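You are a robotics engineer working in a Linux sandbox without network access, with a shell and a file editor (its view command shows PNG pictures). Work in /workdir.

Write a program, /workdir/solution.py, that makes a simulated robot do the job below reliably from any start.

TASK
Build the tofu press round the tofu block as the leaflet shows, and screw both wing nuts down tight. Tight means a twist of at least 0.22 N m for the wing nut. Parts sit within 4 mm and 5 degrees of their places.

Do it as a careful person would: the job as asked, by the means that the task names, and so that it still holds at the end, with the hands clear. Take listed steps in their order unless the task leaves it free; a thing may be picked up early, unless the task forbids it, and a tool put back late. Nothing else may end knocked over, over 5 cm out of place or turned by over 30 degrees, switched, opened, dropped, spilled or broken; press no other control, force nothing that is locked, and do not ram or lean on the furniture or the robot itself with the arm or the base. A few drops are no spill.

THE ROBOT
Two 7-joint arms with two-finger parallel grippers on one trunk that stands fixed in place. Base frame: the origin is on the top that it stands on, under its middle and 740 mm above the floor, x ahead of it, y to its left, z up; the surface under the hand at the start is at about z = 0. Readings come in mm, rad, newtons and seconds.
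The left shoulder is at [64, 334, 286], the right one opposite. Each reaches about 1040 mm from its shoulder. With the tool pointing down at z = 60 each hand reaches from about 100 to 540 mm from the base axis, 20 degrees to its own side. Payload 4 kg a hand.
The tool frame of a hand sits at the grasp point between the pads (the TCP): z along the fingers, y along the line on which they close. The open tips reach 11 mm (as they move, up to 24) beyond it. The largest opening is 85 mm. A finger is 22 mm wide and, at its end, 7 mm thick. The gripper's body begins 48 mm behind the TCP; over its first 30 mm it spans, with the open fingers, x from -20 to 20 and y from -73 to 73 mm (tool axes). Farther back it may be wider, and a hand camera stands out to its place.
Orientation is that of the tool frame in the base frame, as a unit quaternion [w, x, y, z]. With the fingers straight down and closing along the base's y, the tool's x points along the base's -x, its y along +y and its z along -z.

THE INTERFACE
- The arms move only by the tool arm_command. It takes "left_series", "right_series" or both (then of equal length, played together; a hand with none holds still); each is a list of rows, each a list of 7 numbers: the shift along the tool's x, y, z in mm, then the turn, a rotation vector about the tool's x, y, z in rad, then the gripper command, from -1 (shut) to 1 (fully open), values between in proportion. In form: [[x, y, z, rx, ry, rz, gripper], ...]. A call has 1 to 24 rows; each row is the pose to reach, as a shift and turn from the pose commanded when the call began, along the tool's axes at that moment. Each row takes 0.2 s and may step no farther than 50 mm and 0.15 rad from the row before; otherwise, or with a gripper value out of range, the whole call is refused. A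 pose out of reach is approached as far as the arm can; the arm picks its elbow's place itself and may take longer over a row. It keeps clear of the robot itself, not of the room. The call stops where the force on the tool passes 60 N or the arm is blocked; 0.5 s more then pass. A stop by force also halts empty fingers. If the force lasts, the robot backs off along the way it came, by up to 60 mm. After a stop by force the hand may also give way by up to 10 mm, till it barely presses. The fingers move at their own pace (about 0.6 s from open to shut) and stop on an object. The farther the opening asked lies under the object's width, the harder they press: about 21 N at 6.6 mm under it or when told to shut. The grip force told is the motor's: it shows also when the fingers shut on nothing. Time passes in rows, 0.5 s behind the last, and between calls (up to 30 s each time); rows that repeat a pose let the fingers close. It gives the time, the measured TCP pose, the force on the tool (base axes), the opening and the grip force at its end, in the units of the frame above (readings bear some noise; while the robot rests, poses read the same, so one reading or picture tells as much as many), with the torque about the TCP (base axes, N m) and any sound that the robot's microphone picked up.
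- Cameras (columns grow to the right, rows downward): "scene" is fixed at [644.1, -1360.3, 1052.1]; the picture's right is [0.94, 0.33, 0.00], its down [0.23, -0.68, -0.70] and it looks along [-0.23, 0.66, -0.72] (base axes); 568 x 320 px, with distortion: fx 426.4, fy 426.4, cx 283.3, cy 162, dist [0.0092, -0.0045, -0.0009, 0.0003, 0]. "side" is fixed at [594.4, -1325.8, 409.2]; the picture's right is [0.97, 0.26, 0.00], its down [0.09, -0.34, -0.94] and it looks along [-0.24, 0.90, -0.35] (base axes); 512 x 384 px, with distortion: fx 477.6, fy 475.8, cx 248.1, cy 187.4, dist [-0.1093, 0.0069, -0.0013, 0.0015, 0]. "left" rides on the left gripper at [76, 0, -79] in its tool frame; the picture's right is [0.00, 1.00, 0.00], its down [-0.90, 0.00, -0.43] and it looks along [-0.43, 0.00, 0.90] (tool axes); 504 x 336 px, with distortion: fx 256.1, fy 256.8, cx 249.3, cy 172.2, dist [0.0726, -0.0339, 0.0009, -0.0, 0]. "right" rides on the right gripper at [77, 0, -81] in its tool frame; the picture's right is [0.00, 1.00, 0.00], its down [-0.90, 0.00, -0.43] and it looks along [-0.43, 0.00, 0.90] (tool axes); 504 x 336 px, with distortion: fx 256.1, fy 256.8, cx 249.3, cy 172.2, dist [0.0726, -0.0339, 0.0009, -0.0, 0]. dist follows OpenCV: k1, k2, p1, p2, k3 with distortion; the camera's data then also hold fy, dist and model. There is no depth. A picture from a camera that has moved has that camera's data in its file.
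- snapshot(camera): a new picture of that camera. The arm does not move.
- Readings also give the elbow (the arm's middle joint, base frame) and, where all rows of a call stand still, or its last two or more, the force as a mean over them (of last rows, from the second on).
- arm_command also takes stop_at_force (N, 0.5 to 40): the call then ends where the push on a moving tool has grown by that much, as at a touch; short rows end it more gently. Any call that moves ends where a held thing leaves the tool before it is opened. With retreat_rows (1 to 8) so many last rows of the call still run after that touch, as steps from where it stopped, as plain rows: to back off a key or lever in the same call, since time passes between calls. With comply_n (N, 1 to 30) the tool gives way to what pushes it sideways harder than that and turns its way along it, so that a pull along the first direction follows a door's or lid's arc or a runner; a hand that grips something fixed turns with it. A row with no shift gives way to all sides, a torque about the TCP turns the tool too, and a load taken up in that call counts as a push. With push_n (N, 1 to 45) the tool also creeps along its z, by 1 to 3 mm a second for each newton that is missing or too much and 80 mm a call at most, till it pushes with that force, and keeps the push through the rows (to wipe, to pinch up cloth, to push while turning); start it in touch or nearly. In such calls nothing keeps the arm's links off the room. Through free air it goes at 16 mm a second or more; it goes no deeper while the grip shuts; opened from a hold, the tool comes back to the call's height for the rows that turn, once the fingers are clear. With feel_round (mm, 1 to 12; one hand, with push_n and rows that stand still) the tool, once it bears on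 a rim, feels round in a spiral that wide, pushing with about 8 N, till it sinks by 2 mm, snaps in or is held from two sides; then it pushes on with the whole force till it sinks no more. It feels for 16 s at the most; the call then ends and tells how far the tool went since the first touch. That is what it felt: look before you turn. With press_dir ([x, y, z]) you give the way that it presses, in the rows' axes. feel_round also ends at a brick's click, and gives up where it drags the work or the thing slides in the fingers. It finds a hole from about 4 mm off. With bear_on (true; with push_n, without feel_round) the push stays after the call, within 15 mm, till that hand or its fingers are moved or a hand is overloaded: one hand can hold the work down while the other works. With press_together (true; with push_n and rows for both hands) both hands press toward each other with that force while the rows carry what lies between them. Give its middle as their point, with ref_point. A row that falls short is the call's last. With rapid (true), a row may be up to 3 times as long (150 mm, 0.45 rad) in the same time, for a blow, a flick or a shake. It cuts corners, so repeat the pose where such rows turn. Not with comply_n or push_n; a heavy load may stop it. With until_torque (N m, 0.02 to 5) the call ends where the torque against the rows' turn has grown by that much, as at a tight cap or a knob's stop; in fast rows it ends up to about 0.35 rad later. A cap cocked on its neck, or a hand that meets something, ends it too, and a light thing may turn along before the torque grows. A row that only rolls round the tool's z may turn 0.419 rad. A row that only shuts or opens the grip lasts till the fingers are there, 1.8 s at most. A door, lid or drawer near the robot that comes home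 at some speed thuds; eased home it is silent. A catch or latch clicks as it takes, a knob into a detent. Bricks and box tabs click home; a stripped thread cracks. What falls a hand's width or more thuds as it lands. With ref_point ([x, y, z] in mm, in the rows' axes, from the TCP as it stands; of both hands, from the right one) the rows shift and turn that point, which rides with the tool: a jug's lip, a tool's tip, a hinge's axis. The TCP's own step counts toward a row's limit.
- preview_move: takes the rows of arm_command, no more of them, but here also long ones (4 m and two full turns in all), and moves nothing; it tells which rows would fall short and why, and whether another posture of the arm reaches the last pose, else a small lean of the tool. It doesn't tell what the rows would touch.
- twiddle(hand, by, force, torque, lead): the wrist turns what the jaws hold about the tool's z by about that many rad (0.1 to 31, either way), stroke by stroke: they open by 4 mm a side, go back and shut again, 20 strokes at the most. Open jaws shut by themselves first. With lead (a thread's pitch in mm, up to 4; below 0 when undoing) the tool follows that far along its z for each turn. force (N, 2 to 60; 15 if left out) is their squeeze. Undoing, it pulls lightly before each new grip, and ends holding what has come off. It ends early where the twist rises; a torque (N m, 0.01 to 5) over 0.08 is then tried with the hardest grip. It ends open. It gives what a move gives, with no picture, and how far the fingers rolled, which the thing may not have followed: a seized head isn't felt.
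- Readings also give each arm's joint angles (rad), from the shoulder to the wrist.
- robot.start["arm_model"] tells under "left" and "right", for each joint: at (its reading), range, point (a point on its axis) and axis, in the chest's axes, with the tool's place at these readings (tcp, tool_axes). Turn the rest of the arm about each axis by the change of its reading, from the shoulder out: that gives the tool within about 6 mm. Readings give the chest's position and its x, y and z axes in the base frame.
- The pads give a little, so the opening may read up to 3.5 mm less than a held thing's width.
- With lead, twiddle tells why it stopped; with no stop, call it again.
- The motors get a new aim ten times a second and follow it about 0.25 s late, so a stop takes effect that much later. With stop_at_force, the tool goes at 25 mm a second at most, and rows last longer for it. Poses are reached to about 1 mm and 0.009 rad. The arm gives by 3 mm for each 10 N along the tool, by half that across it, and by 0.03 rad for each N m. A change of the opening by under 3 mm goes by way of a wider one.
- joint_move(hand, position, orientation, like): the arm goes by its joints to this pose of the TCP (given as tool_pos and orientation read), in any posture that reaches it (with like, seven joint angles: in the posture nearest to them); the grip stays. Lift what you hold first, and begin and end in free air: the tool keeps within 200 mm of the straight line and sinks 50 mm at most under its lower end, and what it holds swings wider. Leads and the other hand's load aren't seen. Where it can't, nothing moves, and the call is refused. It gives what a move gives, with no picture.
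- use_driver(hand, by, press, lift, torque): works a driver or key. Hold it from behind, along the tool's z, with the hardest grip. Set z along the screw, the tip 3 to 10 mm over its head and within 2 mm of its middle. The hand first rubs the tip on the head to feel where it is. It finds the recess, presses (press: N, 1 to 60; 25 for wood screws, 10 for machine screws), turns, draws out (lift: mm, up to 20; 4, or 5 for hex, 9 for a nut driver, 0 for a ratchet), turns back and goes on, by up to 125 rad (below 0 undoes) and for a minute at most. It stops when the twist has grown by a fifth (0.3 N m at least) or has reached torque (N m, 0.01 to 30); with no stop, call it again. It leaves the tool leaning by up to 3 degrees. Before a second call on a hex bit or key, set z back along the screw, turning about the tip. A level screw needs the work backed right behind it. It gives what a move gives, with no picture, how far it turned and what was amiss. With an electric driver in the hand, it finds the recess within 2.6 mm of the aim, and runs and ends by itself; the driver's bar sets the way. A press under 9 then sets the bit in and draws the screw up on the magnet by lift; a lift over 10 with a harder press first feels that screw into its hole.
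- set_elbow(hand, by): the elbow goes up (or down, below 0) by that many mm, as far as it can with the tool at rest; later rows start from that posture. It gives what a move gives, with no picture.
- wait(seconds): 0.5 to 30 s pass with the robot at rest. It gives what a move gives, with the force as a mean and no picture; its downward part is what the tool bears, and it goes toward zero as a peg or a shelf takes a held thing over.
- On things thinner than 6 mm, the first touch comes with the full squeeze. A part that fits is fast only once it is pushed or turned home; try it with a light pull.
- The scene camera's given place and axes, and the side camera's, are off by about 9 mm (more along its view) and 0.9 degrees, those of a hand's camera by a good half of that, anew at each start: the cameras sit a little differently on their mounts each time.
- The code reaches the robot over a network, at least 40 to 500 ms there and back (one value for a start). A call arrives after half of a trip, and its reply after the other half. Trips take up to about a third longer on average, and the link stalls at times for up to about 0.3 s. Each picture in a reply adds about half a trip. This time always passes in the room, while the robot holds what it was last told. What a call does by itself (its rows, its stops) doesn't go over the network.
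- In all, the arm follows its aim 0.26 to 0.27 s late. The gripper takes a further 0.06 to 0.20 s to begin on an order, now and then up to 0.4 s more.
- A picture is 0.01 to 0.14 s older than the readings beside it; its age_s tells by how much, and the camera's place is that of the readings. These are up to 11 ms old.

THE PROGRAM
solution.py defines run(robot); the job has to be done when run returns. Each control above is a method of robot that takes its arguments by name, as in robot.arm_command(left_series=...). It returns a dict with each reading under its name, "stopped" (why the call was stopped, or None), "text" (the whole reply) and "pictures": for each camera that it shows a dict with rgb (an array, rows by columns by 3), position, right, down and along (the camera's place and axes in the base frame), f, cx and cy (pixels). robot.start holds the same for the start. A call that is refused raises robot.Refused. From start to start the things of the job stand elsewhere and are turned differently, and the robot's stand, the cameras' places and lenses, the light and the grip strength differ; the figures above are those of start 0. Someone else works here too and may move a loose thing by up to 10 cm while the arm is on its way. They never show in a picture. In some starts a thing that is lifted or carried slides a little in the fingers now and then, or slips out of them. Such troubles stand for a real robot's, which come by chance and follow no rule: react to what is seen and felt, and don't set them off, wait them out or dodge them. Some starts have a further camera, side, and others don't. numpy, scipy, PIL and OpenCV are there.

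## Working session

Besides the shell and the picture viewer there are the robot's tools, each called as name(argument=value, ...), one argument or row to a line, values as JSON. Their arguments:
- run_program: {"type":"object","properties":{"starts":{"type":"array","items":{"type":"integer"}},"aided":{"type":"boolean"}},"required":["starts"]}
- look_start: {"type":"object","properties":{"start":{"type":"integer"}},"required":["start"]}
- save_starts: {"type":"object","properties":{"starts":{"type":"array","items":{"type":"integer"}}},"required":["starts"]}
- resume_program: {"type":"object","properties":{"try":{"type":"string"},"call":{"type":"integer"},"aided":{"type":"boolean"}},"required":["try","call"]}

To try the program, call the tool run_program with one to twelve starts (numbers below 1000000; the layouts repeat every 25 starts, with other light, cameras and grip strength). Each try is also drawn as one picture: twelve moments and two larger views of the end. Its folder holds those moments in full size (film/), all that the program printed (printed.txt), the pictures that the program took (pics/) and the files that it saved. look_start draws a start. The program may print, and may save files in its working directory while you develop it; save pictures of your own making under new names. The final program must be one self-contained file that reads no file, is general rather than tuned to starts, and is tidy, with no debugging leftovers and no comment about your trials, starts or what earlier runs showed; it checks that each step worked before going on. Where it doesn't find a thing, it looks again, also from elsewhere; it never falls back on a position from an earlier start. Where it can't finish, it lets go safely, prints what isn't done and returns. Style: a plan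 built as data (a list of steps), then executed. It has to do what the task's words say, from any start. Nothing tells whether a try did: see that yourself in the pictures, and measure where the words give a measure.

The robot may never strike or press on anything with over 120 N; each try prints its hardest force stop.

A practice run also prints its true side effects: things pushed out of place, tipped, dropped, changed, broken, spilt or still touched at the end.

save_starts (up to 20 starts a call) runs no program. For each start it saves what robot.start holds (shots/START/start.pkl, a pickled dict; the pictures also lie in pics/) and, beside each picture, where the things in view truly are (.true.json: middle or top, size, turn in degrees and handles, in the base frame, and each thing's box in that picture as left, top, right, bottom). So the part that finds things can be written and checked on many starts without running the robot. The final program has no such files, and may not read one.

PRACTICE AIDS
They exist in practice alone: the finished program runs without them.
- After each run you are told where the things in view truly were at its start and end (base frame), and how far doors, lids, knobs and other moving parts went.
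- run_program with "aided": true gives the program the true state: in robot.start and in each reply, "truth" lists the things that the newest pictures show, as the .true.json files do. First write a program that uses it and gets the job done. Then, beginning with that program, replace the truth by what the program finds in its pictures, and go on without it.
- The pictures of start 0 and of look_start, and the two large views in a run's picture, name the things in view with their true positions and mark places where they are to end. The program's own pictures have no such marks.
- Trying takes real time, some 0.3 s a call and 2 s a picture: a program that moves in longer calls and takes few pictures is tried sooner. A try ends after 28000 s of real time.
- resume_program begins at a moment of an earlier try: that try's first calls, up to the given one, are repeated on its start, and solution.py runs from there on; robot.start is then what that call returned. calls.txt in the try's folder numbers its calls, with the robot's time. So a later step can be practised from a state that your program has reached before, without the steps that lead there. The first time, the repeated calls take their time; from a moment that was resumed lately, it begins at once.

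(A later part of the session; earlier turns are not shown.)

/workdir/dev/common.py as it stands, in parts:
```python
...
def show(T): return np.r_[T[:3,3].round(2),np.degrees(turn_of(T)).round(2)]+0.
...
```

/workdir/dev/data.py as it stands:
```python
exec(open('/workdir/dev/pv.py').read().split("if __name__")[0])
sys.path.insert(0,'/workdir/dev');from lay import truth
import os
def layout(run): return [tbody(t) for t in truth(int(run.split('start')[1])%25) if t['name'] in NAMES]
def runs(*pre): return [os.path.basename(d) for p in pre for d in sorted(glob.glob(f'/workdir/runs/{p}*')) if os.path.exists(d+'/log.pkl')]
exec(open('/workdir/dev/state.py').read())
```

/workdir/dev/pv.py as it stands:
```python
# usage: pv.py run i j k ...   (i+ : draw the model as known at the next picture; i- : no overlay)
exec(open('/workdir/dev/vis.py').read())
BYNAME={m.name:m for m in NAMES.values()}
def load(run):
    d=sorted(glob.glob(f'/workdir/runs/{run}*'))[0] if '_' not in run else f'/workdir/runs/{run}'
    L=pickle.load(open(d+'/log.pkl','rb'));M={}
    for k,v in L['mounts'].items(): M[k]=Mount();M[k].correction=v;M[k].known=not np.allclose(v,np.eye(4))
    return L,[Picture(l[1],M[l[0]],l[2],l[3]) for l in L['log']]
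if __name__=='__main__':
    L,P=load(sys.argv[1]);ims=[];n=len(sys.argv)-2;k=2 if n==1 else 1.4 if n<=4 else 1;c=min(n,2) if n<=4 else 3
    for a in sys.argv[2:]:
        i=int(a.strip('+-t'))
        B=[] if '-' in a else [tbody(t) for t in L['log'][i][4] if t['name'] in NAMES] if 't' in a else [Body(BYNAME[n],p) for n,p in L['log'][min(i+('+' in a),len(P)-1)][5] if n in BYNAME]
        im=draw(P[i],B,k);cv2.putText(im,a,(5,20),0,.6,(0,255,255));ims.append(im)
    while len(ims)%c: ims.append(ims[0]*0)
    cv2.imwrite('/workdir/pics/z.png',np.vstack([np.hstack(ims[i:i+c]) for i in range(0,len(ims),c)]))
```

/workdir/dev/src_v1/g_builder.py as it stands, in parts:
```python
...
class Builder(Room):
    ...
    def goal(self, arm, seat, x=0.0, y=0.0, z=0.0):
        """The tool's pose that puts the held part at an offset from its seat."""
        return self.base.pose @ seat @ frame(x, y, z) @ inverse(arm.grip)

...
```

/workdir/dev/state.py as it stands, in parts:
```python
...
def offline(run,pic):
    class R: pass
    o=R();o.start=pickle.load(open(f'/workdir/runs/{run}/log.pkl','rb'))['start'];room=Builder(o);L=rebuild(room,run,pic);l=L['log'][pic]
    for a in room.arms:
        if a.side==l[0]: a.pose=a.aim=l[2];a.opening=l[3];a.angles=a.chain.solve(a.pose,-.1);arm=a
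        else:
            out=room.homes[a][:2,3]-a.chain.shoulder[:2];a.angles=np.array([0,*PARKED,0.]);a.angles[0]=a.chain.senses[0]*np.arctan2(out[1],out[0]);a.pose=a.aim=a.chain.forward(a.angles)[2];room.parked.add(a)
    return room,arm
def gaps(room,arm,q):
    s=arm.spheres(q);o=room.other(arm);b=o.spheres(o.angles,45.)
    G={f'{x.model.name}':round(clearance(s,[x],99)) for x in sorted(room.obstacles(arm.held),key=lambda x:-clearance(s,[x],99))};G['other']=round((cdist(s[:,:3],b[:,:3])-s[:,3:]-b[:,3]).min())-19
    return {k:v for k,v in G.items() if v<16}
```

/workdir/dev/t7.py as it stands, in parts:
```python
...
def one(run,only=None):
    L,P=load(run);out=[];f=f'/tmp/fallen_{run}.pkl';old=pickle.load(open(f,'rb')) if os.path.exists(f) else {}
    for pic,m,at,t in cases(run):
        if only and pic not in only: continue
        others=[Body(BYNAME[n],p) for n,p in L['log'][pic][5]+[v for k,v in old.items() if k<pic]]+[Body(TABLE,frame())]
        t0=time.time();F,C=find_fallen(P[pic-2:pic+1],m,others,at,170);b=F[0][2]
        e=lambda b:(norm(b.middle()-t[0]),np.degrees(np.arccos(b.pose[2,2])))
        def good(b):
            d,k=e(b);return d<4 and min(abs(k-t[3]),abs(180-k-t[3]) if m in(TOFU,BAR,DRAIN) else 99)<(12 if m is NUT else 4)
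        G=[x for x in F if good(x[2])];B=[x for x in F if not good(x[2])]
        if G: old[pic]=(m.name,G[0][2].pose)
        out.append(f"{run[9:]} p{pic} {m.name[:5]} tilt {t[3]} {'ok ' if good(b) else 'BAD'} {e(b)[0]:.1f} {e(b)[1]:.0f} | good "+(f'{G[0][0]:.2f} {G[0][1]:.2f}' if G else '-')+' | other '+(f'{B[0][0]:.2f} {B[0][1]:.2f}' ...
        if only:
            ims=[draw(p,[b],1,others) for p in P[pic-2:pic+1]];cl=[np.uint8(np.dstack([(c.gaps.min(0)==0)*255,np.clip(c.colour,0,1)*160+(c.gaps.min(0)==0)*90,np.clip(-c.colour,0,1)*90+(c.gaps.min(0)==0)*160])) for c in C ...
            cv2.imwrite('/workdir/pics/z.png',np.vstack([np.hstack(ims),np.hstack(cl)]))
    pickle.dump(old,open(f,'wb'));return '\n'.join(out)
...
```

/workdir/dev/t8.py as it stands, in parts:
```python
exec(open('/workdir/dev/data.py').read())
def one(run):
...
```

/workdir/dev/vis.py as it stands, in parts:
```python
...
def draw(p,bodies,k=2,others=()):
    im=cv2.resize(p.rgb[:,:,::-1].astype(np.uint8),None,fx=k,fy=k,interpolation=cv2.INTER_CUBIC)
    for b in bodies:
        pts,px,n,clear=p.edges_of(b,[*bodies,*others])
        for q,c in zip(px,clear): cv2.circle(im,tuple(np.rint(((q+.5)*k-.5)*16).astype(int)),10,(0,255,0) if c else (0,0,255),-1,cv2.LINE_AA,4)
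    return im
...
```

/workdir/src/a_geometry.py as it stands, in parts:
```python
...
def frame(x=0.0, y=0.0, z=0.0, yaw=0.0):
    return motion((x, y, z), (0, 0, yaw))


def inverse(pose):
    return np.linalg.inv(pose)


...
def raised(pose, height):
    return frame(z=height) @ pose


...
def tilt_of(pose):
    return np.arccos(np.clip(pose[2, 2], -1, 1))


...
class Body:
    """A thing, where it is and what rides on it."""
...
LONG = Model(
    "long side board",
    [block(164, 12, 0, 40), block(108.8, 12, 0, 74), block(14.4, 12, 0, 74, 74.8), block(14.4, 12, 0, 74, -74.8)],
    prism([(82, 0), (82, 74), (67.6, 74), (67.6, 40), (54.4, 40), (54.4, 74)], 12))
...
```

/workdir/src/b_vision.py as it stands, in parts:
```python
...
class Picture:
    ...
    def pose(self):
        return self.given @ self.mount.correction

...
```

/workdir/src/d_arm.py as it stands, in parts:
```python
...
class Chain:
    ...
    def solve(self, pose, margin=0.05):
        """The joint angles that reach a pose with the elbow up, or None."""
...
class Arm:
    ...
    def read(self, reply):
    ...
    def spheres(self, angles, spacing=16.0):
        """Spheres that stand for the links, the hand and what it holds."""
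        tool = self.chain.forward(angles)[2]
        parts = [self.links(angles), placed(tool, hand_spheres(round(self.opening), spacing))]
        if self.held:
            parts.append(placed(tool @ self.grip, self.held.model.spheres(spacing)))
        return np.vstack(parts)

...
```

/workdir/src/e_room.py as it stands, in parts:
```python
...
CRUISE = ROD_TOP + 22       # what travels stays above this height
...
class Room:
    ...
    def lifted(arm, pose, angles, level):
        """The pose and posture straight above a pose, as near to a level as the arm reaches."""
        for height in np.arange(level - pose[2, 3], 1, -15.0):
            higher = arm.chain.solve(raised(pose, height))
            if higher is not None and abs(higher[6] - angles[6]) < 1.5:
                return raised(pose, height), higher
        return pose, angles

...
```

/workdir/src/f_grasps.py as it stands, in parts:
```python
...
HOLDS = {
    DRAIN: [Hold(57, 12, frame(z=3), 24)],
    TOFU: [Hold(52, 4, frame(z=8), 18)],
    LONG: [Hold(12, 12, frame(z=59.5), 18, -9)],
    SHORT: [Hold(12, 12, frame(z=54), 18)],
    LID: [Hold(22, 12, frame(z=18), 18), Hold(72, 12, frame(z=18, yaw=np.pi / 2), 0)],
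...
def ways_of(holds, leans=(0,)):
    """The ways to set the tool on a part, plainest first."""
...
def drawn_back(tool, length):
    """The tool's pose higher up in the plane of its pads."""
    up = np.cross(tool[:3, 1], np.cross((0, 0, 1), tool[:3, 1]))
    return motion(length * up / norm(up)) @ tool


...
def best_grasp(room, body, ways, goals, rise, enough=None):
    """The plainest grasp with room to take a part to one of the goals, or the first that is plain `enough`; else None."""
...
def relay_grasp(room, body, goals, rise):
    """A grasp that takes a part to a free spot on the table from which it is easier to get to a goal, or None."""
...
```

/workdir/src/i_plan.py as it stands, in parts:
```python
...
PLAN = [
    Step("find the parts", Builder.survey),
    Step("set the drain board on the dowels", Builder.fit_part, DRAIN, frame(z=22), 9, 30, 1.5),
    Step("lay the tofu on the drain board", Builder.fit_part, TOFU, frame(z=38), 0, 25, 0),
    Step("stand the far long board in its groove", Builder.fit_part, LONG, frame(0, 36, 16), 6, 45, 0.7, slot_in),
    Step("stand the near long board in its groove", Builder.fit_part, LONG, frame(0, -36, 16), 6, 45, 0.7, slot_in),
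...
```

run_program(
  starts=[309,303,312,305,307,311,314,316,317,320],
  aided=true,
)

```text
start 309: the program ran to its end; ended at 661 s after 226 calls; force stops 0; side effects: none; picture: runs/026_start309/film.png
truly, at the start (base frame, mm): drain board middle [107.0, -94.0, 8.0], turned -120.0 degrees; tofu block middle [763.0, -616.0, 18.0], turned 67.0 degrees; long side board middle [553.0, -412.0, 43.0], turned 47.0 degrees; long side board middle [586.0, -377.0, 43.0], turned 47.0 degrees; short end board middle [487.0, -481.0, 40.0], turned 47.0 degrees; short end board middle [520.0, -446.0, 40.0], turned 47.0 degrees; pressing lid middle [325.0, -410.0, 20.0], turned 48.0 degrees; cross bar middle [248.0, -129.0, 8.0], turned 47.0 degrees; wing nut middle [295.0, -289.0, 11.0], turned 129.0 degrees; wing nut middle [203.0, -296.0, 11.0], turned 77.0 degrees; tofu press leaflet middle [587.0, -113.0, 133.0], turned -45.0 degrees; board stand middle [537.0, -429.0, 8.0], turned -43.0 degrees; press base middle [403.0, -233.0, 71.0], turned -45.0 degrees; oblong saucer middle [654.0, -569.0, 5.0], turned 45.0 degrees
truly, at the end (base frame, mm): drain board middle [403.0, -234.0, 30.0], turned 135.0 degrees; tofu block middle [403.0, -233.0, 56.0], turned 135.0 degrees; long side board middle [429.0, -208.0, 53.0], turned 45.0 degrees; long side board middle [609.0, -352.0, 18.0], turned -133.0 degrees; short end board middle [487.0, -481.0, 40.0], turned 47.0 degrees; short end board middle [520.0, -446.0, 40.0], turned 47.0 degrees; pressing lid middle [325.0, -410.0, 20.0], turned 48.0 degrees; cross bar middle [248.0, -129.0, 8.0], turned 47.0 degrees; wing nut middle [295.0, -289.0, 11.0], turned 129.0 degrees; wing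 nut middle [203.0, -296.0, 11.0], turned 77.0 degrees
stand the far long board in its groove: INJECTED drop long side board [ 584. -377.  130.]
stand the far long board in its groove: the right hand has no room to take the long side board
stand the near long board in its groove: the right hand has no room to take the long side board
stand the near long board in its groove: the right hand has no room to take the long side board
stand the near long board in its groove: the right hand has no room to take the long side board
stand the near long board in its groove: the right hand has no room to take the long side board
stand the near long board in its groove: the right hand has no room to take the long side board
stand the near long board in its groove: the right hand has no room to take the long side board
stand the near long board in its groove: the right hand has no room to take the long side board
Not done: stand the near long board in its groove; slot the first short board over them; slot the second short board over them; lay the lid on the tofu; slide the cross bar over the rods; put the first wing nut on its rod; screw the first wing nut down tight; put the second wing nut on its rod; screw the second wing nut down tight; take the hands away

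start 303: the program ran to its end; ended at 1271 s after 356 calls; force stops 0; side effects: none; picture: runs/026_start303/film.png
truly, at the start (base frame, mm): drain board middle [180.0, 66.0, 8.0], turned -83.0 degrees; tofu block middle [549.0, -578.0, 22.0], turned 64.0 degrees; long side board middle [487.0, -340.0, 43.0], turned 48.0 degrees; long side board middle [519.0, -304.0, 43.0], turned 48.0 degrees; short end board middle [423.0, -411.0, 40.0], turned 48.0 degrees; short end board middle [455.0, -375.0, 40.0], turned 48.0 degrees; pressing lid middle [225.0, -473.0, 20.0], turned 113.0 degrees; cross bar middle [31.0, -179.0, 8.0], turned -162.0 degrees; wing nut middle [153.0, -300.0, 11.0], turned -137.0 degrees; wing nut middle [528.0, -194.0, 11.0], turned 18.0 degrees; tofu press leaflet middle [579.0, 3.0, 133.0], turned -46.0 degrees; press base middle [332.0, -163.0, 71.0], turned -45.0 degrees; board stand middle [471.0, -358.0, 8.0], turned -42.0 degrees; oblong saucer middle [549.0, -578.0, 5.0], turned 67.0 degrees
truly, at the end (base frame, mm): drain board middle [332.0, -163.0, 30.0], turned -46.0 degrees; tofu block middle [332.0, -162.0, 56.0], turned 135.0 degrees; long side board middle [357.0, -138.0, 53.0], turned 45.0 degrees; long side board middle [207.0, 42.0, 82.0], turned -172.0 degrees; short end board middle [421.0, -412.0, 40.0], turned 48.0 degrees; short end board middle [453.0, -377.0, 40.0], turned 48.0 degrees; pressing lid middle [225.0, -473.0, 20.0], turned 113.0 degrees; cross bar middle [31.0, -179.0, 8.0], turned -162.0 degrees; wing nut middle [153.0, -300.0, 11.0], turned -137.0 degrees; wing nut middle [546.0, -194.0, 11.0], turned -20.0 degrees
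lay the tofu on the drain board: INJECTED drop tofu block [ 357. -172.  165.]
stand the far long board in its groove: INJECTED drop long side board [ 464. -220.  167.]
stand the far long board in its groove: the fingers did not close on the long side board
stand the near long board in its groove: the long side board is not where it was
stand the near long board in its groove: the fingers did not close on the long side board
stand the near long board in its groove: the long side board is not where it was
stand the near long board in its groove: the right hand has no room to take the long side board
stand the near long board in its groove: the right hand has no room to take the long side board
stand the near long board in its groove: the right hand has no room to take the long side board
stand the near long board in its groove: the left arm has no free way
Not done: stand the near long board in its groove; slot the first short board over them; slot the second short board over them; lay the lid on the tofu; slide the cross bar over the rods; put the first wing nut on its rod; screw the first wing nut down tight; put the second wing nut on its rod; screw the second wing nut down tight; take the hands away

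start 312: the program ran to its end; ended at 1420 s after 420 calls; force stops 0; side effects: none; picture: runs/026_start312/film.png
truly, at the start (base frame, mm): drain board middle [164.0, -47.0, 8.0], turned 25.0 degrees; tofu block middle [273.0, -583.0, 18.0], turned -111.0 degrees; long side board middle [559.0, -425.0, 43.0], turned 45.0 degrees; long side board middle [593.0, -391.0, 43.0], turned 45.0 degrees; short end board middle [491.0, -493.0, 40.0], turned 45.0 degrees; short end board middle [525.0, -459.0, 40.0], turned 45.0 degrees; pressing lid middle [225.0, -454.0, 20.0], turned 57.0 degrees; cross bar middle [195.0, -184.0, 8.0], turned 50.0 degrees; wing nut middle [443.0, -259.0, 11.0], turned 147.0 degrees; wing nut middle [155.0, -341.0, 11.0], turned -5.0 degrees; board stand middle [542.0, -442.0, 8.0], turned -45.0 degrees; oblong saucer middle [583.0, -640.0, 5.0], turned 45.0 degrees; tofu press leaflet middle [534.0, -117.0, 133.0], turned -40.0 degrees; press base middle [332.0, -304.0, 71.0], turned -45.0 degrees
truly, at the end (base frame, mm): drain board middle [332.0, -304.0, 30.0], turned -45.0 degrees; tofu block middle [332.0, -304.0, 56.0], turned -45.0 degrees; long side board middle [313.0, -625.0, 82.0], turned -105.0 degrees; long side board middle [358.0, -279.0, 53.0], turned 45.0 degrees; short end board middle [491.0, -493.0, 40.0], turned 45.0 degrees; short end board middle [525.0, -459.0, 40.0], turned 45.0 degrees; pressing lid middle [225.0, -454.0, 20.0], turned 57.0 degrees; cross bar middle [195.0, -184.0, 8.0], turned 50.0 degrees; wing nut middle [443.0, -259.0, 11.0], turned 147.0 degrees; wing nut middle [155.0, -341.0, 11.0], turned -5.0 degrees
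stand the far long board in its groove: the long side board slipped out of the fingers
stand the far long board in its groove: the right arm has no free way
stand the near long board in its groove: the right arm has no free way
stand the near long board in its groove: the right arm has no free way
stand the near long board in its groove: the right arm has no free way
stand the near long board in its groove: the right arm has no free way
stand the near long board in its groove: the long side board slipped out of the fingers
stand the near long board in its groove: the right arm has no free way
stand the near long board in its groove: the right arm has no free way
Not done: stand the near long board in its groove; slot the first short board over them; slot the second short board over them; lay the lid on the tofu; slide the cross bar over the rods; put the first wing nut on its rod; screw the first wing nut down tight; put the second wing nut on its rod; screw the second wing nut down tight; take the hands away

start 305: the program ran to its end; ended at 2370 s after 834 calls; force stops 0; side effects: none; picture: runs/026_start305/film.png
truly, at the start (base frame, mm): drain board middle [349.0, 323.0, 8.0], turned 21.0 degrees; tofu block middle [280.0, -441.0, 22.0], turned -7.0 degrees; long side board middle [337.0, -242.0, 43.0], turned -4.0 degrees; long side board middle [385.0, -245.0, 43.0], turned -4.0 degrees; short end board middle [241.0, -236.0, 40.0], turned -4.0 degrees; short end board middle [289.0, -239.0, 40.0], turned -4.0 degrees; pressing lid middle [246.0, -17.0, 20.0], turned -93.0 degrees; cross bar middle [118.0, 85.0, 8.0], turned 179.0 degrees; wing nut middle [128.0, -78.0, 11.0], turned 153.0 degrees; wing nut middle [489.0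, -28.0, 11.0], turned 112.0 degrees; board stand middle [313.0, -240.0, 8.0], turned -94.0 degrees; tofu press leaflet middle [632.0, -27.0, 133.0], turned -86.0 degrees; press base middle [370.0, 0.0, 71.0], turned -90.0 degrees; oblong saucer middle [280.0, -441.0, 5.0], turned -4.0 degrees
truly, at the end (base frame, mm): drain board middle [370.0, 0.0, 30.0], turned -90.0 degrees; tofu block middle [370.0, 0.0, 56.0], turned 90.0 degrees; long side board middle [334.0, 0.0, 53.0], turned 0.0 degrees; long side board middle [406.0, 0.0, 53.0], turned 0.0 degrees; short end board middle [370.0, -61.0, 56.0], turned -90.0 degrees; short end board middle [370.0, 61.0, 56.0], turned -90.0 degrees; pressing lid middle [370.0, 0.0, 94.0], turned -90.0 degrees; cross bar middle [370.0, 1.0, 122.0], turned -90.0 degrees; wing nut middle [369.0, -99.0, 140.0], turned -27.0 degrees; wing nut middle [407.0, -71.0, 101.0], turned 49.0 degrees
slot the first short board over them: INJECTED lay short end board [ 508. -421.    6.]
slot the first short board over them: the short end board has been moved
slot the second short board over them: the short end board is not where it was
slot the second short board over them: the short end board slipped out of the fingers
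slot the second short board over them: the short end board does not go in
slide the cross bar over the rods: the cross bar slipped out of the fingers
put the first wing nut on its rod: INJECTED drop wing nut [423. -63. 170.]
put the first wing nut on its rod: the right hand has no room to take the wing nut
put the second wing nut on its rod: the right hand has no room to take the wing nut
put the second wing nut on its rod: the right hand has no room to take the wing nut
put the second wing nut on its rod: the right hand has no room to take the wing nut
put the second wing nut on its rod: the right hand has no room to take the wing nut
put the second wing nut on its rod: the right hand has no room to take the wing nut
put the second wing nut on its rod: the right hand has no room to take the wing nut
put the second wing nut on its rod: the right hand has no room to take the wing nut
Not done: put the second wing nut on its rod; screw the second wing nut down tight; take the hands away

start 307: the program ran to its end; ended at 2490 s after 798 calls; force stops 0; side effects: none; picture: runs/026_start307/film.png
truly, at the start (base frame, mm): drain board middle [126.0, -66.0, 8.0], turned -173.0 degrees; tofu block middle [706.0, -523.0, 22.0], turned 44.0 degrees; long side board middle [608.0, -382.0, 43.0], turned 45.0 degrees; long side board middle [642.0, -348.0, 43.0], turned 45.0 degrees; short end board middle [540.0, -450.0, 40.0], turned 45.0 degrees; short end board middle [574.0, -416.0, 40.0], turned 45.0 degrees; pressing lid middle [383.0, -572.0, 20.0], turned 119.0 degrees; cross bar middle [253.0, -130.0, 8.0], turned 45.0 degrees; wing nut middle [242.0, 7.0, 11.0], turned 122.0 degrees; wing nut middle [293.0, -387.0, 11.0], turned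 92.0 degrees; press base middle [438.0, -198.0, 71.0], turned -45.0 degrees; tofu press leaflet middle [624.0, -45.0, 133.0], turned -52.0 degrees; board stand middle [591.0, -399.0, 8.0], turned -45.0 degrees; oblong saucer middle [706.0, -523.0, 5.0], turned 47.0 degrees
truly, at the end (base frame, mm): drain board middle [439.0, -198.0, 30.0], turned -45.0 degrees; tofu block middle [439.0, -198.0, 56.0], turned 135.0 degrees; long side board middle [413.0, -223.0, 53.0], turned 45.0 degrees; long side board middle [463.0, -172.0, 53.0], turned 45.0 degrees; short end board middle [482.0, -240.0, 56.0], turned 135.0 degrees; short end board middle [395.0, -153.0, 56.0], turned -45.0 degrees; pressing lid middle [438.0, -198.0, 94.0], turned 135.0 degrees; cross bar middle [437.0, -198.0, 122.0], turned -45.0 degrees; wing nut middle [368.0, -128.0, 140.0], turned 18.0 degrees; wing nut middle [508.0, -268.0, 140.0], turned 108.0 degrees
set the drain board on the dowels: INJECTED drop drain board [ 398. -153.  165.]
slot the first short board over them: INJECTED lay short end board [ 550. -678.    4.]
slot the first short board over them: the right hand has no room to take the short end board
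put the first wing nut on its rod: INJECTED drop wing nut [ 406. -349.  169.]
The press is built and both wing nuts are tight.

start 311: the program ran to its end; ended at 1326 s after 487 calls; force stops 0; side effects: none; picture: runs/026_start311/film.png
truly, at the start (base frame, mm): drain board middle [172.0, -20.0, 8.0], turned 131.0 degrees; tofu block middle [791.0, -457.0, 18.0], turned 139.0 degrees; long side board middle [576.0, -406.0, 43.0], turned 42.0 degrees; long side board middle [612.0, -374.0, 43.0], turned 42.0 degrees; short end board middle [505.0, -471.0, 40.0], turned 42.0 degrees; short end board middle [540.0, -438.0, 40.0], turned 42.0 degrees; pressing lid middle [283.0, -433.0, 20.0], turned -49.0 degrees; cross bar middle [290.0, -112.0, 8.0], turned 37.0 degrees; wing nut middle [162.0, -311.0, 11.0], turned -72.0 degrees; wing nut middle [284.0, -318.0, 11.0], turned -149.0 degrees; tofu press leaflet middle [656.0, -170.0, 133.0], turned -38.0 degrees; press base middle [403.0, -233.0, 71.0], turned -45.0 degrees; board stand middle [558.0, -422.0, 8.0], turned -48.0 degrees; oblong saucer middle [654.0, -569.0, 5.0], turned 45.0 degrees
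truly, at the end (base frame, mm): drain board middle [403.0, -234.0, 30.0], turned 135.0 degrees; tofu block middle [403.0, -234.0, 56.0], turned 135.0 degrees; long side board middle [428.0, -208.0, 53.0], turned 45.0 degrees; long side board middle [377.0, -259.0, 53.0], turned 45.0 degrees; short end board middle [359.0, -190.0, 56.0], turned 135.0 degrees; short end board middle [446.0, -277.0, 56.0], turned 135.0 degrees; pressing lid middle [403.0, -234.0, 94.0], turned -45.0 degrees; cross bar middle [403.0, -234.0, 122.0], turned -45.0 degrees; wing nut middle [473.0, -304.0, 140.0], turned -160.0 degrees; wing nut middle [432.0, -307.0, 101.0], turned 156.0 degrees
set the drain board on the dowels: INJECTED drop drain board [ 402. -233.   52.]
slot the first short board over them: INJECTED lay short end board [ 401. -601.    6.]
put the first wing nut on its rod: INJECTED drop wing nut [ 429. -310.  164.]
put the first wing nut on its rod: the right hand has no room to take the wing nut
put the second wing nut on its rod: the right hand has no room to take the wing nut
put the second wing nut on its rod: the right hand has no room to take the wing nut
put the second wing nut on its rod: the right hand has no room to take the wing nut
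put the second wing nut on its rod: the right hand has no room to take the wing nut
put the second wing nut on its rod: the right hand has no room to take the wing nut
put the second wing nut on its rod: the right hand has no room to take the wing nut
put the second wing nut on its rod: the right hand has no room to take the wing nut
Not done: put the second wing nut on its rod; screw the second wing nut down tight; take the hands away

start 314: the program ran to its end; ended at 1558 s after 617 calls; force stops 0; side effects: none; picture: runs/026_start314/film.png
truly, at the start (base frame, mm): drain board middle [188.0, -28.0, 8.0], turned -61.0 degrees; tofu block middle [365.0, -532.0, 18.0], turned -58.0 degrees; long side board middle [589.0, -396.0, 43.0], turned 42.0 degrees; long side board middle [625.0, -364.0, 43.0], turned 42.0 degrees; short end board middle [517.0, -459.0, 40.0], turned 42.0 degrees; short end board middle [553.0, -428.0, 40.0], turned 42.0 degrees; pressing lid middle [391.0, -316.0, 20.0], turned -47.0 degrees; cross bar middle [151.0, -142.0, 8.0], turned -28.0 degrees; wing nut middle [285.0, -409.0, 11.0], turned 103.0 degrees; wing nut middle [328.0, -33.0, 11.0], turned -37.0 degrees; tofu press leaflet middle [547.0, 54.0, 133.0], turned -34.0 degrees; board stand middle [571.0, -412.0, 8.0], turned -48.0 degrees; press base middle [438.0, -198.0, 71.0], turned -45.0 degrees; oblong saucer middle [690.0, -534.0, 5.0], turned 45.0 degrees
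truly, at the end (base frame, mm): drain board middle [438.0, -197.0, 30.0], turned -45.0 degrees; tofu block middle [438.0, -198.0, 56.0], turned -45.0 degrees; long side board middle [412.0, -224.0, 53.0], turned 45.0 degrees; long side board middle [463.0, -173.0, 53.0], turned 45.0 degrees; short end board middle [394.0, -155.0, 56.0], turned 135.0 degrees; short end board middle [481.0, -242.0, 56.0], turned 135.0 degrees; pressing lid middle [438.0, -198.0, 94.0], turned -45.0 degrees; cross bar middle [438.0, -198.0, 122.0], turned -45.0 degrees; wing nut middle [368.0, -128.0, 140.0], turned 20.0 degrees; wing nut middle [508.0, -268.0, 140.0], turned -164.0 degrees
stand the far long board in its groove: INJECTED drop long side board [ 547. -241.  168.]
slide the cross bar over the rods: INJECTED drop cross bar [ 249. -190.  168.]
put the first wing nut on its rod: INJECTED drop wing nut [ 382. -373.  172.]
put the first wing nut on its rod: the left hand has no room to take the wing nut
The press is built and both wing nuts are tight.

start 316: the program ran to its end; ended at 1825 s after 702 calls; force stops 0; side effects: none; picture: runs/026_start316/film.png
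truly, at the start (base frame, mm): drain board middle [200.0, 125.0, 8.0], turned 149.0 degrees; tofu block middle [626.0, -504.0, 22.0], turned 46.0 degrees; long side board middle [526.0, -330.0, 43.0], turned 47.0 degrees; long side board middle [559.0, -295.0, 43.0], turned 47.0 degrees; short end board middle [461.0, -400.0, 40.0], turned 47.0 degrees; short end board middle [493.0, -365.0, 40.0], turned 47.0 degrees; pressing lid middle [258.0, -485.0, 20.0], turned 19.0 degrees; cross bar middle [208.0, -26.0, 8.0], turned 40.0 degrees; wing nut middle [181.0, -243.0, 11.0], turned 161.0 degrees; wing nut middle [187.0, -348.0, 11.0], turned -163.0 degrees; tofu press leaflet middle [567.0, -78.0, 133.0], turned -40.0 degrees; oblong saucer middle [626.0, -504.0, 5.0], turned 49.0 degrees; board stand middle [510.0, -348.0, 8.0], turned -43.0 degrees; press base middle [332.0, -163.0, 71.0], turned -45.0 degrees
truly, at the end (base frame, mm): drain board middle [332.0, -163.0, 30.0], turned 135.0 degrees; tofu block middle [332.0, -163.0, 56.0], turned 135.0 degrees; long side board middle [306.0, -188.0, 53.0], turned 45.0 degrees; long side board middle [358.0, -138.0, 53.0], turned -135.0 degrees; short end board middle [289.0, -120.0, 56.0], turned 134.0 degrees; short end board middle [375.0, -206.0, 56.0], turned 134.0 degrees; pressing lid middle [332.0, -164.0, 94.0], turned -45.0 degrees; cross bar middle [332.0, -164.0, 122.0], turned -45.0 degrees; wing nut middle [402.0, -233.0, 140.0], turned -164.0 degrees; wing nut middle [262.0, -93.0, 140.0], turned 19.0 degrees
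stand the far long board in its groove: INJECTED lay long side board [ 784. -364.    6.]
lay the lid on the tofu: INJECTED drop pressing lid [ 353. -256.  164.]
put the first wing nut on its rod: INJECTED drop wing nut [ 194. -246.  164.]
The press is built and both wing nuts are tight.

start 317: the program ran to its end; ended at 3277 s after 697 calls; force stops 0; side effects: none; picture: runs/026_start317/film.png
truly, at the start (base frame, mm): drain board middle [205.0, -40.0, 8.0], turned 63.0 degrees; tofu block middle [649.0, -619.0, 22.0], turned 70.0 degrees; long side board middle [628.0, -337.0, 43.0], turned 44.0 degrees; long side board middle [662.0, -303.0, 43.0], turned 44.0 degrees; short end board middle [559.0, -404.0, 40.0], turned 44.0 degrees; short end board middle [593.0, -370.0, 40.0], turned 44.0 degrees; pressing lid middle [283.0, -376.0, 20.0], turned -111.0 degrees; cross bar middle [284.0, -117.0, 8.0], turned -129.0 degrees; wing nut middle [271.0, -255.0, 11.0], turned -37.0 degrees; wing nut middle [164.0, -310.0, 11.0], turned -156.0 degrees; tofu press leaflet middle [568.0, -11.0, 133.0], turned -46.0 degrees; press base middle [403.0, -233.0, 71.0], turned -45.0 degrees; board stand middle [610.0, -353.0, 8.0], turned -46.0 degrees
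truly, at the end (base frame, mm): drain board middle [403.0, -234.0, 30.0], turned 135.0 degrees; tofu block middle [403.0, -233.0, 56.0], turned 135.0 degrees; long side board middle [436.0, -201.0, 53.0], turned 45.0 degrees; long side board middle [370.0, -267.0, 53.0], turned 45.0 degrees; short end board middle [436.0, -287.0, 80.0], turned 135.0 degrees; short end board middle [593.0, -370.0, 40.0], turned 44.0 degrees; pressing lid middle [283.0, -376.0, 20.0], turned -111.0 degrees; cross bar middle [284.0, -117.0, 8.0], turned -129.0 degrees; wing nut middle [271.0, -255.0, 11.0], turned -37.0 degrees; wing nut middle [164.0, -310.0, 11.0], turned -156.0 degrees
stand the far long board in its groove: INJECTED drop long side board [ 617. -322.  166.]
slot the first short board over them: INJECTED drop short end board [ 449. -279.  164.]
slot the first short board over them: the short end board is nowhere to be seen
slot the first short board over them: the short end board is nowhere to be seen
slot the first short board over them: the short end board is nowhere to be seen
slot the first short board over them: the short end board is nowhere to be seen
slot the first short board over them: the short end board is nowhere to be seen
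slot the first short board over them: the short end board is nowhere to be seen
Not done: slot the first short board over them; slot the second short board over them; lay the lid on the tofu; slide the cross bar over the rods; put the first wing nut on its rod; screw the first wing nut down tight; put the second wing nut on its rod; screw the second wing nut down tight; take the hands away

start 320: the program ran to its end; ended at 2315 s after 763 calls; force stops 0; side effects: none; picture: runs/026_start320/film.png
truly, at the start (base frame, mm): drain board middle [150.0, -40.0, 8.0], turned -1.0 degrees; tofu block middle [621.0, -750.0, 18.0], turned -150.0 degrees; long side board middle [560.0, -428.0, 43.0], turned 35.0 degrees; long side board middle [600.0, -400.0, 43.0], turned 35.0 degrees; short end board middle [482.0, -484.0, 40.0], turned 35.0 degrees; short end board middle [521.0, -456.0, 40.0], turned 35.0 degrees; pressing lid middle [301.0, -565.0, 20.0], turned 164.0 degrees; cross bar middle [214.0, -173.0, 8.0], turned 39.0 degrees; wing nut middle [203.0, -281.0, 11.0], turned -35.0 degrees; wing nut middle [74.0, -143.0, 11.0], turned 167.0 degrees; tofu press leaflet middle [560.0, -112.0, 133.0], turned -39.0 degrees; press base middle [368.0, -269.0, 71.0], turned -45.0 degrees; oblong saucer middle [625.0, -660.0, 5.0], turned 17.0 degrees; board stand middle [541.0, -442.0, 8.0], turned -55.0 degrees
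truly, at the end (base frame, mm): drain board middle [368.0, -269.0, 30.0], turned -45.0 degrees; tofu block middle [367.0, -268.0, 56.0], turned -46.0 degrees; long side board middle [393.0, -244.0, 53.0], turned -135.0 degrees; long side board middle [342.0, -295.0, 53.0], turned 45.0 degrees; short end board middle [325.0, -226.0, 56.0], turned 135.0 degrees; short end board middle [411.0, -313.0, 56.0], turned 135.0 degrees; pressing lid middle [366.0, -269.0, 94.0], turned 135.0 degrees; cross bar middle [367.0, -270.0, 122.0], turned -45.0 degrees; wing nut middle [437.0, -339.0, 140.0], turned -71.0 degrees; wing nut middle [298.0, -199.0, 140.0], turned 111.0 degrees
stand the far long board in its groove: INJECTED lay long side board [ 791. -438.    5.]
slot the first short board over them: the short end board slipped out of the fingers
lay the lid on the tofu: INJECTED drop pressing lid [ 369. -275.  164.]
lay the lid on the tofu: the pressing lid is nowhere to be seen
slide the cross bar over the rods: the right hand has no room to take the cross bar
put the first wing nut on its rod: INJECTED drop wing nut [ 333. -334.  169.]
The press is built and both wing nuts are tight.
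```

```bash
cd /workdir; for s in 309 303 312; do echo "== $s"; grep -E 'NOTE|TROUBLE|grasp|!!|shut' runs/026_start$s/notes.txt | cut -c1-130 | uniq -f2 | head -42; done
```

```text
== 309
13 p3 NOTE inject [('pressing lid', 'drop'), ('wing nut', 'drop'), ('long side board', 'drop')]
51 p17  grasp left 4.0 0 57
58 p18  shut 57.2 [-0.7  0.4  0. ]
85 p23  grasp right 4.9 7L 52
92 p24  shut 53.9 [-1.   1.   3.2]
110 p28  grasp right 0.5 7 52
115 p29  shut 51.8 [-0.6 -0.3  0.7]
138 p34  grasp right 2.2 0 12
145 p35  shut 12.1 [-0.2  0.7 -0.6]
149 p36 TROUBLE INJECTED drop long side board [ 584. -377.  130.]
156 p39 NOTE fallen long side board [ 584.41 -377.22   30.01] 110 1.99 0.91
162 p42 NOTE fallen long side board [ 584.36 -377.16   29.71] 109 1.91 0.89
162 p42 NOTE truth off 0.9 tilt 110 z [0.0, 36.0]
165 p43 TROUBLE the right hand has no room to take the long side board
169 p44  grasp right 2.2 0 12
176 p45  shut 12.2 [-0.2  0.1  0.4]
198 p50 TROUBLE the right hand has no room to take the long side board
== 303
13 p3 NOTE inject [('tofu block', 'drop'), ('wing nut', 'drop'), ('long side board', 'drop')]
29 p10  grasp right 1.9 7 57
36 p11  shut 56.6 [-0.3  0.4  1. ]
61 p16  grasp right 1.0 7 52
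68 p17  shut 51.9 [ 0.3 -0.5 -1.4]
73 p18 TROUBLE INJECTED drop tofu block [ 357. -172.  165.]
81 p21 NOTE fallen tofu block [ 354.34 -176.71   73.63] 179 1.62 0.77
87 p24 NOTE fallen tofu block [ 354.23 -176.56   73.95] 179 1.66 0.8
87 p24 NOTE truth off 1.1 tilt 0 z [38.0, 74.0]
89 p25  grasp right 0.5 7 52
96 p26  shut 52.1 [-2.2  0.2  0.7]
119 p31  grasp right 2.2 0 12
126 p32  shut 11.9 [0.7 0.1 1. ]
131 p33 TROUBLE INJECTED drop long side board [ 464. -220.  167.]
138 p36 NOTE fallen long side board [ 499.73 -232.35   12.44] 73 2.05 0.88
144 p39 NOTE fallen long side board [ 499.58 -232.56   13.61] 74 2.21 0.94
144 p39 NOTE truth off 0.6 tilt 75 z [0.0, 48.0]
147 p40  grasp right 4.0 78L 74
154 p41  shut 55.7 [1.  0.6 3.9]
155 p41 TROUBLE the fingers did not close on the long side board
160 p42  grasp right 2.2 0 12
167 p43  shut 11.8 [-0.8 -0.5  0.2]
194 p50 TROUBLE the long side board is not where it was
201 p53 NOTE fallen long side board [ 494.39 -233.61    4.05] 64 2.21 0.91
207 p56 NOTE fallen long side board [ 494.35 -233.71    4.31] 65 2.1 0.84
207 p56 NOTE truth off 0.3 tilt 65 z [0.0, 41.0]
210 p57  grasp right 8.5 68L 74
218 p58  shut 55.5 [ 2.   1.7 16. ]
219 p58 TROUBLE the fingers did not close on the long side board
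230 p61 TROUBLE the long side board is not where it was
237 p64 NOTE fallen long side board [ 491.77 -233.61    4.42] 69 2.2 0.91
243 p67 NOTE fallen long side board [ 491.85 -233.67    4.39] 70 2.12 0.88
243 p67 NOTE truth off 1.2 tilt 70 z [0.0, 36.0]
246 p68 TROUBLE the right hand has no room to take the long side board
258 p71  grasp right 13.4 73L 74
265 p72  shut 72.4 [-0.2 -0.5  1.2]
290 p78 NOTE fallen long side board [105.79 107.77   5.07] 89 2.09 0.89
296 p81 NOTE fallen long side board [105.76 107.63   5.17] 89 2.16 0.88
296 p81 NOTE truth off 0.7 tilt 90 z [0.0, 12.0]
299 p82  grasp right 4.8 90L 74
306 p83  shut 74.1 [-1.1  0.   0.6]
328 p89 NOTE fallen long side board [201.13  78.71  83.06] 90 1.96 0.81
== 312
13 p3 NOTE inject [('cross bar', 'drop'), ('wing nut', 'drop'), ('long side board', 'lay')]
24 p8  grasp right 1.9 7 57
31 p9  shut 56.7 [-0.6  0.6 -0.2]
55 p14  grasp right 0.5 7 52
62 p15  shut 51.9 [-0.2  0.6  0.1]
85 p20  grasp right 2.2 0 12
92 p21  shut 12.2 [-0.1  0.3  0.3]
96 p22   !! stopped (right hand): the held thing left the tool; the commanded pose is now the measured one [] [1.1 0.4 0. ]
96 p22 TROUBLE the long side board slipped out of the fingers
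103 p25 NOTE fallen long side board [ 743.07 -362.31    5.41] 90 2.31 0.95
109 p28 NOTE fallen long side board [ 742.89 -362.45    5.57] 90 2.28 0.92
109 p28 NOTE truth off 0.9 tilt 90 z [0.0, 12.0]
112 p29  grasp right 0.0 90L 74
119 p30  shut 74.1 [-0.2 -0.1 -0.1]
121 p31 TROUBLE the right arm has no free way
135 p34 NOTE fallen long side board [ 743.4  -363.03    5.68] 90 2.33 0.93
142 p37 NOTE fallen long side board [ 743.47 -362.9     5.32] 90 2.3 0.92
142 p37 NOTE truth off 0.7 tilt 90 z [0.0, 12.0]
145 p38  grasp right 2.2 0 12
152 p39  shut 11.9 [0.7 0.1 0.4]
174 p44  grasp right 0.0 90L 74
181 p45  shut 73.9 [-0.5 -0.8  0.6]
183 p46 TROUBLE the right arm has no free way
197 p49 NOTE fallen long side board [ 743.55 -363.37    5.1 ] 90 2.31 0.94
204 p52 NOTE fallen long side board [ 743.5  -363.4     5.49] 90 2.3 0.92
204 p52 NOTE truth off 0.5 tilt 90 z [0.0, 12.0]
207 p53  grasp right 0.0 90L 74
214 p54  shut 74.0 [ 0.   0.3 -0.8]
216 p55 TROUBLE the right arm has no free way
230 p58 NOTE fallen long side board [ 743.52 -363.51    5.03] 90 2.3 0.93
237 p61 NOTE fallen long side board [ 743.47 -363.59    5.49] 90 2.28 0.91
237 p61 NOTE truth off 0.6 tilt 90 z [0.0, 12.0]
240 p62  grasp right 0.0 90L 74
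247 p63  shut 73.7 [0.3 1.2 0. ]
249 p64 TROUBLE the right arm has no free way
263 p67 NOTE fallen long side board [ 744.22 -363.94    5.4 ] 90 2.33 0.95
270 p70 NOTE fallen long side board [ 744.38 -363.97    5.85] 90 2.22 0.88
270 p70 NOTE truth off 0.5 tilt 90 z [0.0, 12.0]
273 p71  grasp right 0.0 90L 74
280 p72  shut 73.9 [-0.1  0.6  0.4]
282 p73 TROUBLE the right arm has no free way
296 p76 NOTE fallen long side board [ 744.6  -364.54    5.23] 90 2.3 0.95
```

```bash
cd /workdir && export OMP_NUM_THREADS=1; cat > dev/mv.py <<'E'
# mv.py run:pic[+-] ... : overlays from several runs -> pics/z.png
exec(open('/workdir/dev/data.py').read())
ims=[]
for a in sys.argv[1:]:
    r,s,p=a.split(':');L,P=load(f'{r}_start{s}');i=int(p.rstrip('+-'))%len(P)
    B=[] if p[-1]=='-' else [Body(BYNAME[n],q) for n,q in L['log'][min(i+('+' in p),len(P)-1)][5]]
    im=draw(P[i],B,1);cv2.putText(im,f'{s}:{i}',(5,20),0,.6,(0,255,255));ims.append(im)
c=min(3,len(ims))
while len(ims)%c: ims.append(ims[0]*0)
cv2.imwrite('/workdir/pics/z.png',np.vstack([np.hstack(ims[i:i+c]) for i in range(0,len(ims),c)]))
E
python3 dev/mv.py 026:309:40- 026:303:37- 026:305:-1- 026:311:-1- 026:317:60- 026:317:61-; grep -E 'NOTE|TROUBLE' runs/026_start317/notes.txt | sed -n 6,12p; grep -E 'NOTE|TROUBLE' runs/026_start320/notes.txt | grep -A7 'drop pressing' | cut -c1-110; sed -n '/^299 /,$p' runs/026_start303/notes.txt | cut -c1-130 | head -32
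```

```text
223 p55 TROUBLE INJECTED drop short end board [ 449. -279.  164.]
230 p58 NOTE fallen short end board [ 440.33 -190.97   86.13] 178 1.11 0.53
236 p61 NOTE fallen short end board [ 425.62 -176.58   87.65] 161 1.06 0.61
242 p64 NOTE fallen short end board [ 427.47 -175.09   85.81] 159 0.95 0.68
248 p67 NOTE fallen short end board [ 609.84 -186.36   26.51] 102 0.97 0.64
254 p70 NOTE fallen short end board [ 377.9  -291.97   87.  ] 161 0.9 0.66
260 p73 NOTE fallen short end board [ 626.72 -338.31    0.41] 89 0.97 0.94
316 p75 TROUBLE INJECTED drop pressing lid [ 369. -275.  164.]
324 p78 NOTE fallen pressing lid [ 365.94 -269.31   73.69] 0 1.32 0.89
330 p81 NOTE fallen pressing lid [ 364.57 -269.53   88.35] 177 1.03 0.79
336 p84 NOTE fallen pressing lid [ 335.89 -319.43   60.15] 93 0.64 0.57
342 p87 NOTE fallen pressing lid [ 361.34 -194.6     4.3 ] 22 0.64 0.6
348 p90 NOTE fallen pressing lid [396.27 -65.38  10.24] 164 1.11 0.86
354 p93 NOTE fallen pressing lid [ 603.72 -229.56   24.43] 159 0.88 0.75
362 p96 NOTE fallen pressing lid [  72.8  -349.49   51.82] 89 1.05 1.0
299 p82   recognise long side board False []
299 p82  grasp right 4.8 90L 74
304 p83  near [0.11 0.   0.  ] 0.67
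306 p83  shut 74.1 [-1.1  0.   0.6]
315 p86  slip [-0.34 -0.61 -0.15 -0.26  0.14 -0.19] 0.79 0.94 74.1
318 p86   peck [-0.23 -0.43 -0.14 -0.16  0.03 -0.14] [ 0.3 -0.1  0.6]  the force
328 p89 NOTE fallen long side board [201.13  78.71  83.06] 90 1.96 0.81
334 p92 NOTE fallen long side board [201.39  78.79  82.39] 90 1.97 0.83
334 p92 NOTE truth off 0.8 tilt 90 z [0.0, 164.0]
349 p96  mount left [-4.56 -2.46  1.08 -0.37  0.14  0.07] [ 332.01 -162.93    0.      0.      0.    -45.44] 0.885069960493928
351 p97   recognise long side board False []
351 p97  grasp left 6.4 37 12
352 p97 TROUBLE the left arm has no free way
356 p97 cpu 426
```

View /workdir/pics/z.png

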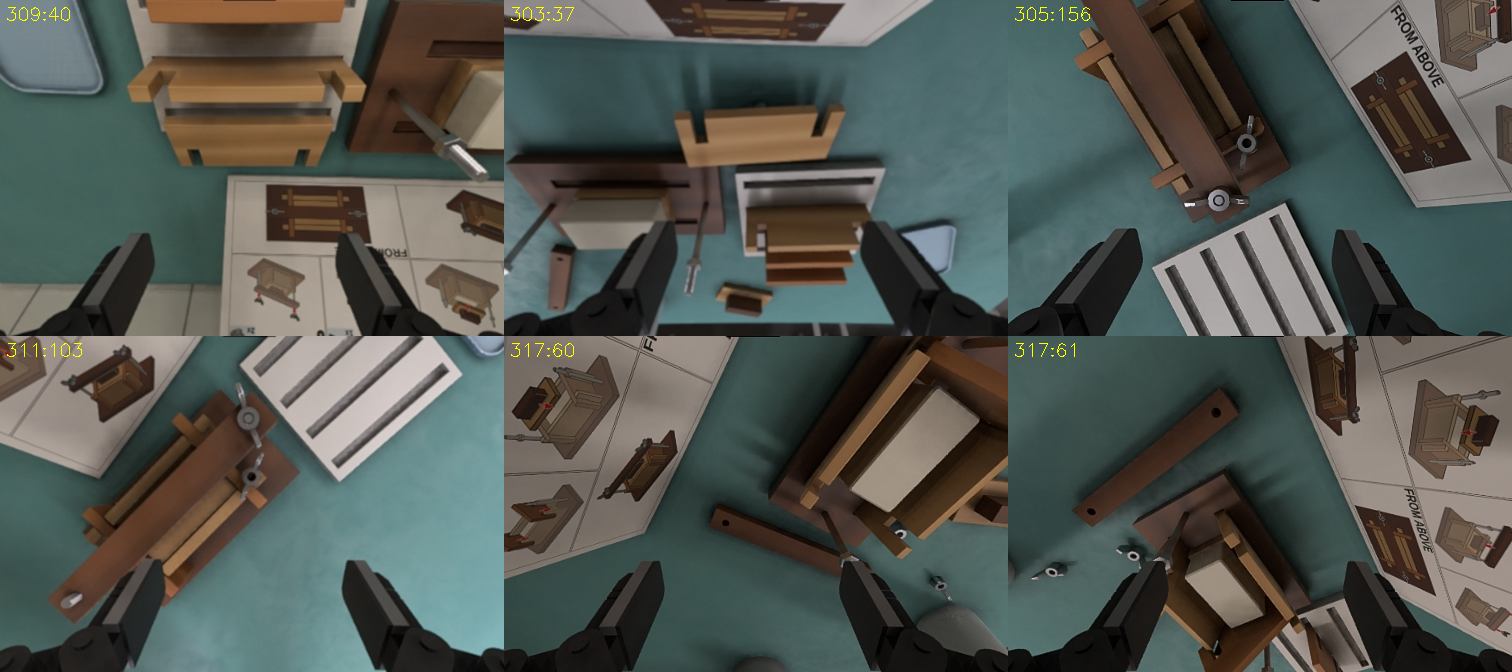

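```bash
cd /workdir && export OMP_NUM_THREADS=1; cat > /tmp/a.py <<'E'
exec(open('/workdir/dev/data.py').read())
def why(room,arm,start,q,goal):
    end=arm.chain.solve(goal);print('q',q.round(2),'end',end.round(2),show(start)[:3],show(goal)[:3])
    hang = max(pose[2, 3] - arm.spheres(posture)[:, 2].min() for pose, posture in ((start, q), (goal, end)))
    for level in np.arange(CRUISE+hang,430,60):
        t,a=room.lifted(arm,start,q,level);u,b=room.lifted(arm,goal,end,level)
        print(round(level),round(t[2,3]),round(u[2,3]),[gaps(room,arm,x) for x in np.linspace(a,b,5)])
room,arm=offline('026_start312',30);body=[b for b in room.things if b.model is LONG and tilt_of(b.pose)>1][0]
goals=[room.base.pose@PLAN[3].seat@frame(yaw=y) for y in(0,np.pi)];g=relay_grasp(room,body,goals,60);arm.held,arm.grip,arm.opening=body,inverse(g.carried),74
s=raised(body.pose@g.tool,45);why(room,arm,s,arm.chain.solve(s),raised(g.goal@g.carried,45))
room,arm=offline('026_start303',97);body=[b for b in room.things if b.model is LONG and tilt_of(b.pose)>1][0]
goals=[room.base.pose@PLAN[4].seat@frame(yaw=y) for y in(0,np.pi)];g=best_grasp(room,body,ways_of(HOLDS[LONG]),goals,60) or relay_grasp(room,body,goals,60);arm.opening=22
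why(room,arm,arm.pose,arm.angles,drawn_back(body.pose@g.tool,45))
E
python3 /tmp/a.py
```

```text
q [-0.    1.2   0.    0.58 -0.    1.36 -0.46] end [-0.    1.29  0.    0.38  0.    1.47 -0.46] [ 759.37 -329.32   61.53] [ 776.6  -331.25   61.89]
181 181 106 [{'leaflet': 13}, {}, {}, {}, {}]
241 181 106 [{'leaflet': 13}, {}, {}, {}, {}]
301 181 106 [{'leaflet': 13}, {}, {}, {}, {}]
361 181 106 [{'leaflet': 13}, {}, {}, {}, {}]
421 181 106 [{'leaflet': 13}, {}, {}, {}, {}]
q [ 1.25  0.48  0.    1.61  0.11  1.38 -2.86] end [1.26 0.98 0.   1.19 0.15 1.89 0.15] [206.1  -9.6 209. ] [212.57  -6.1  157.45]
200 209 200 [{}, {}, {'long side board': 13}, {'long side board': 10}, {'long side board': 14}]
260 260 200 [{}, {}, {}, {}, {'long side board': 14}]
320 320 200 [{}, {}, {}, {}, {'long side board': 14}]
380 380 200 [{}, {}, {}, {}, {'long side board': 14}]
```

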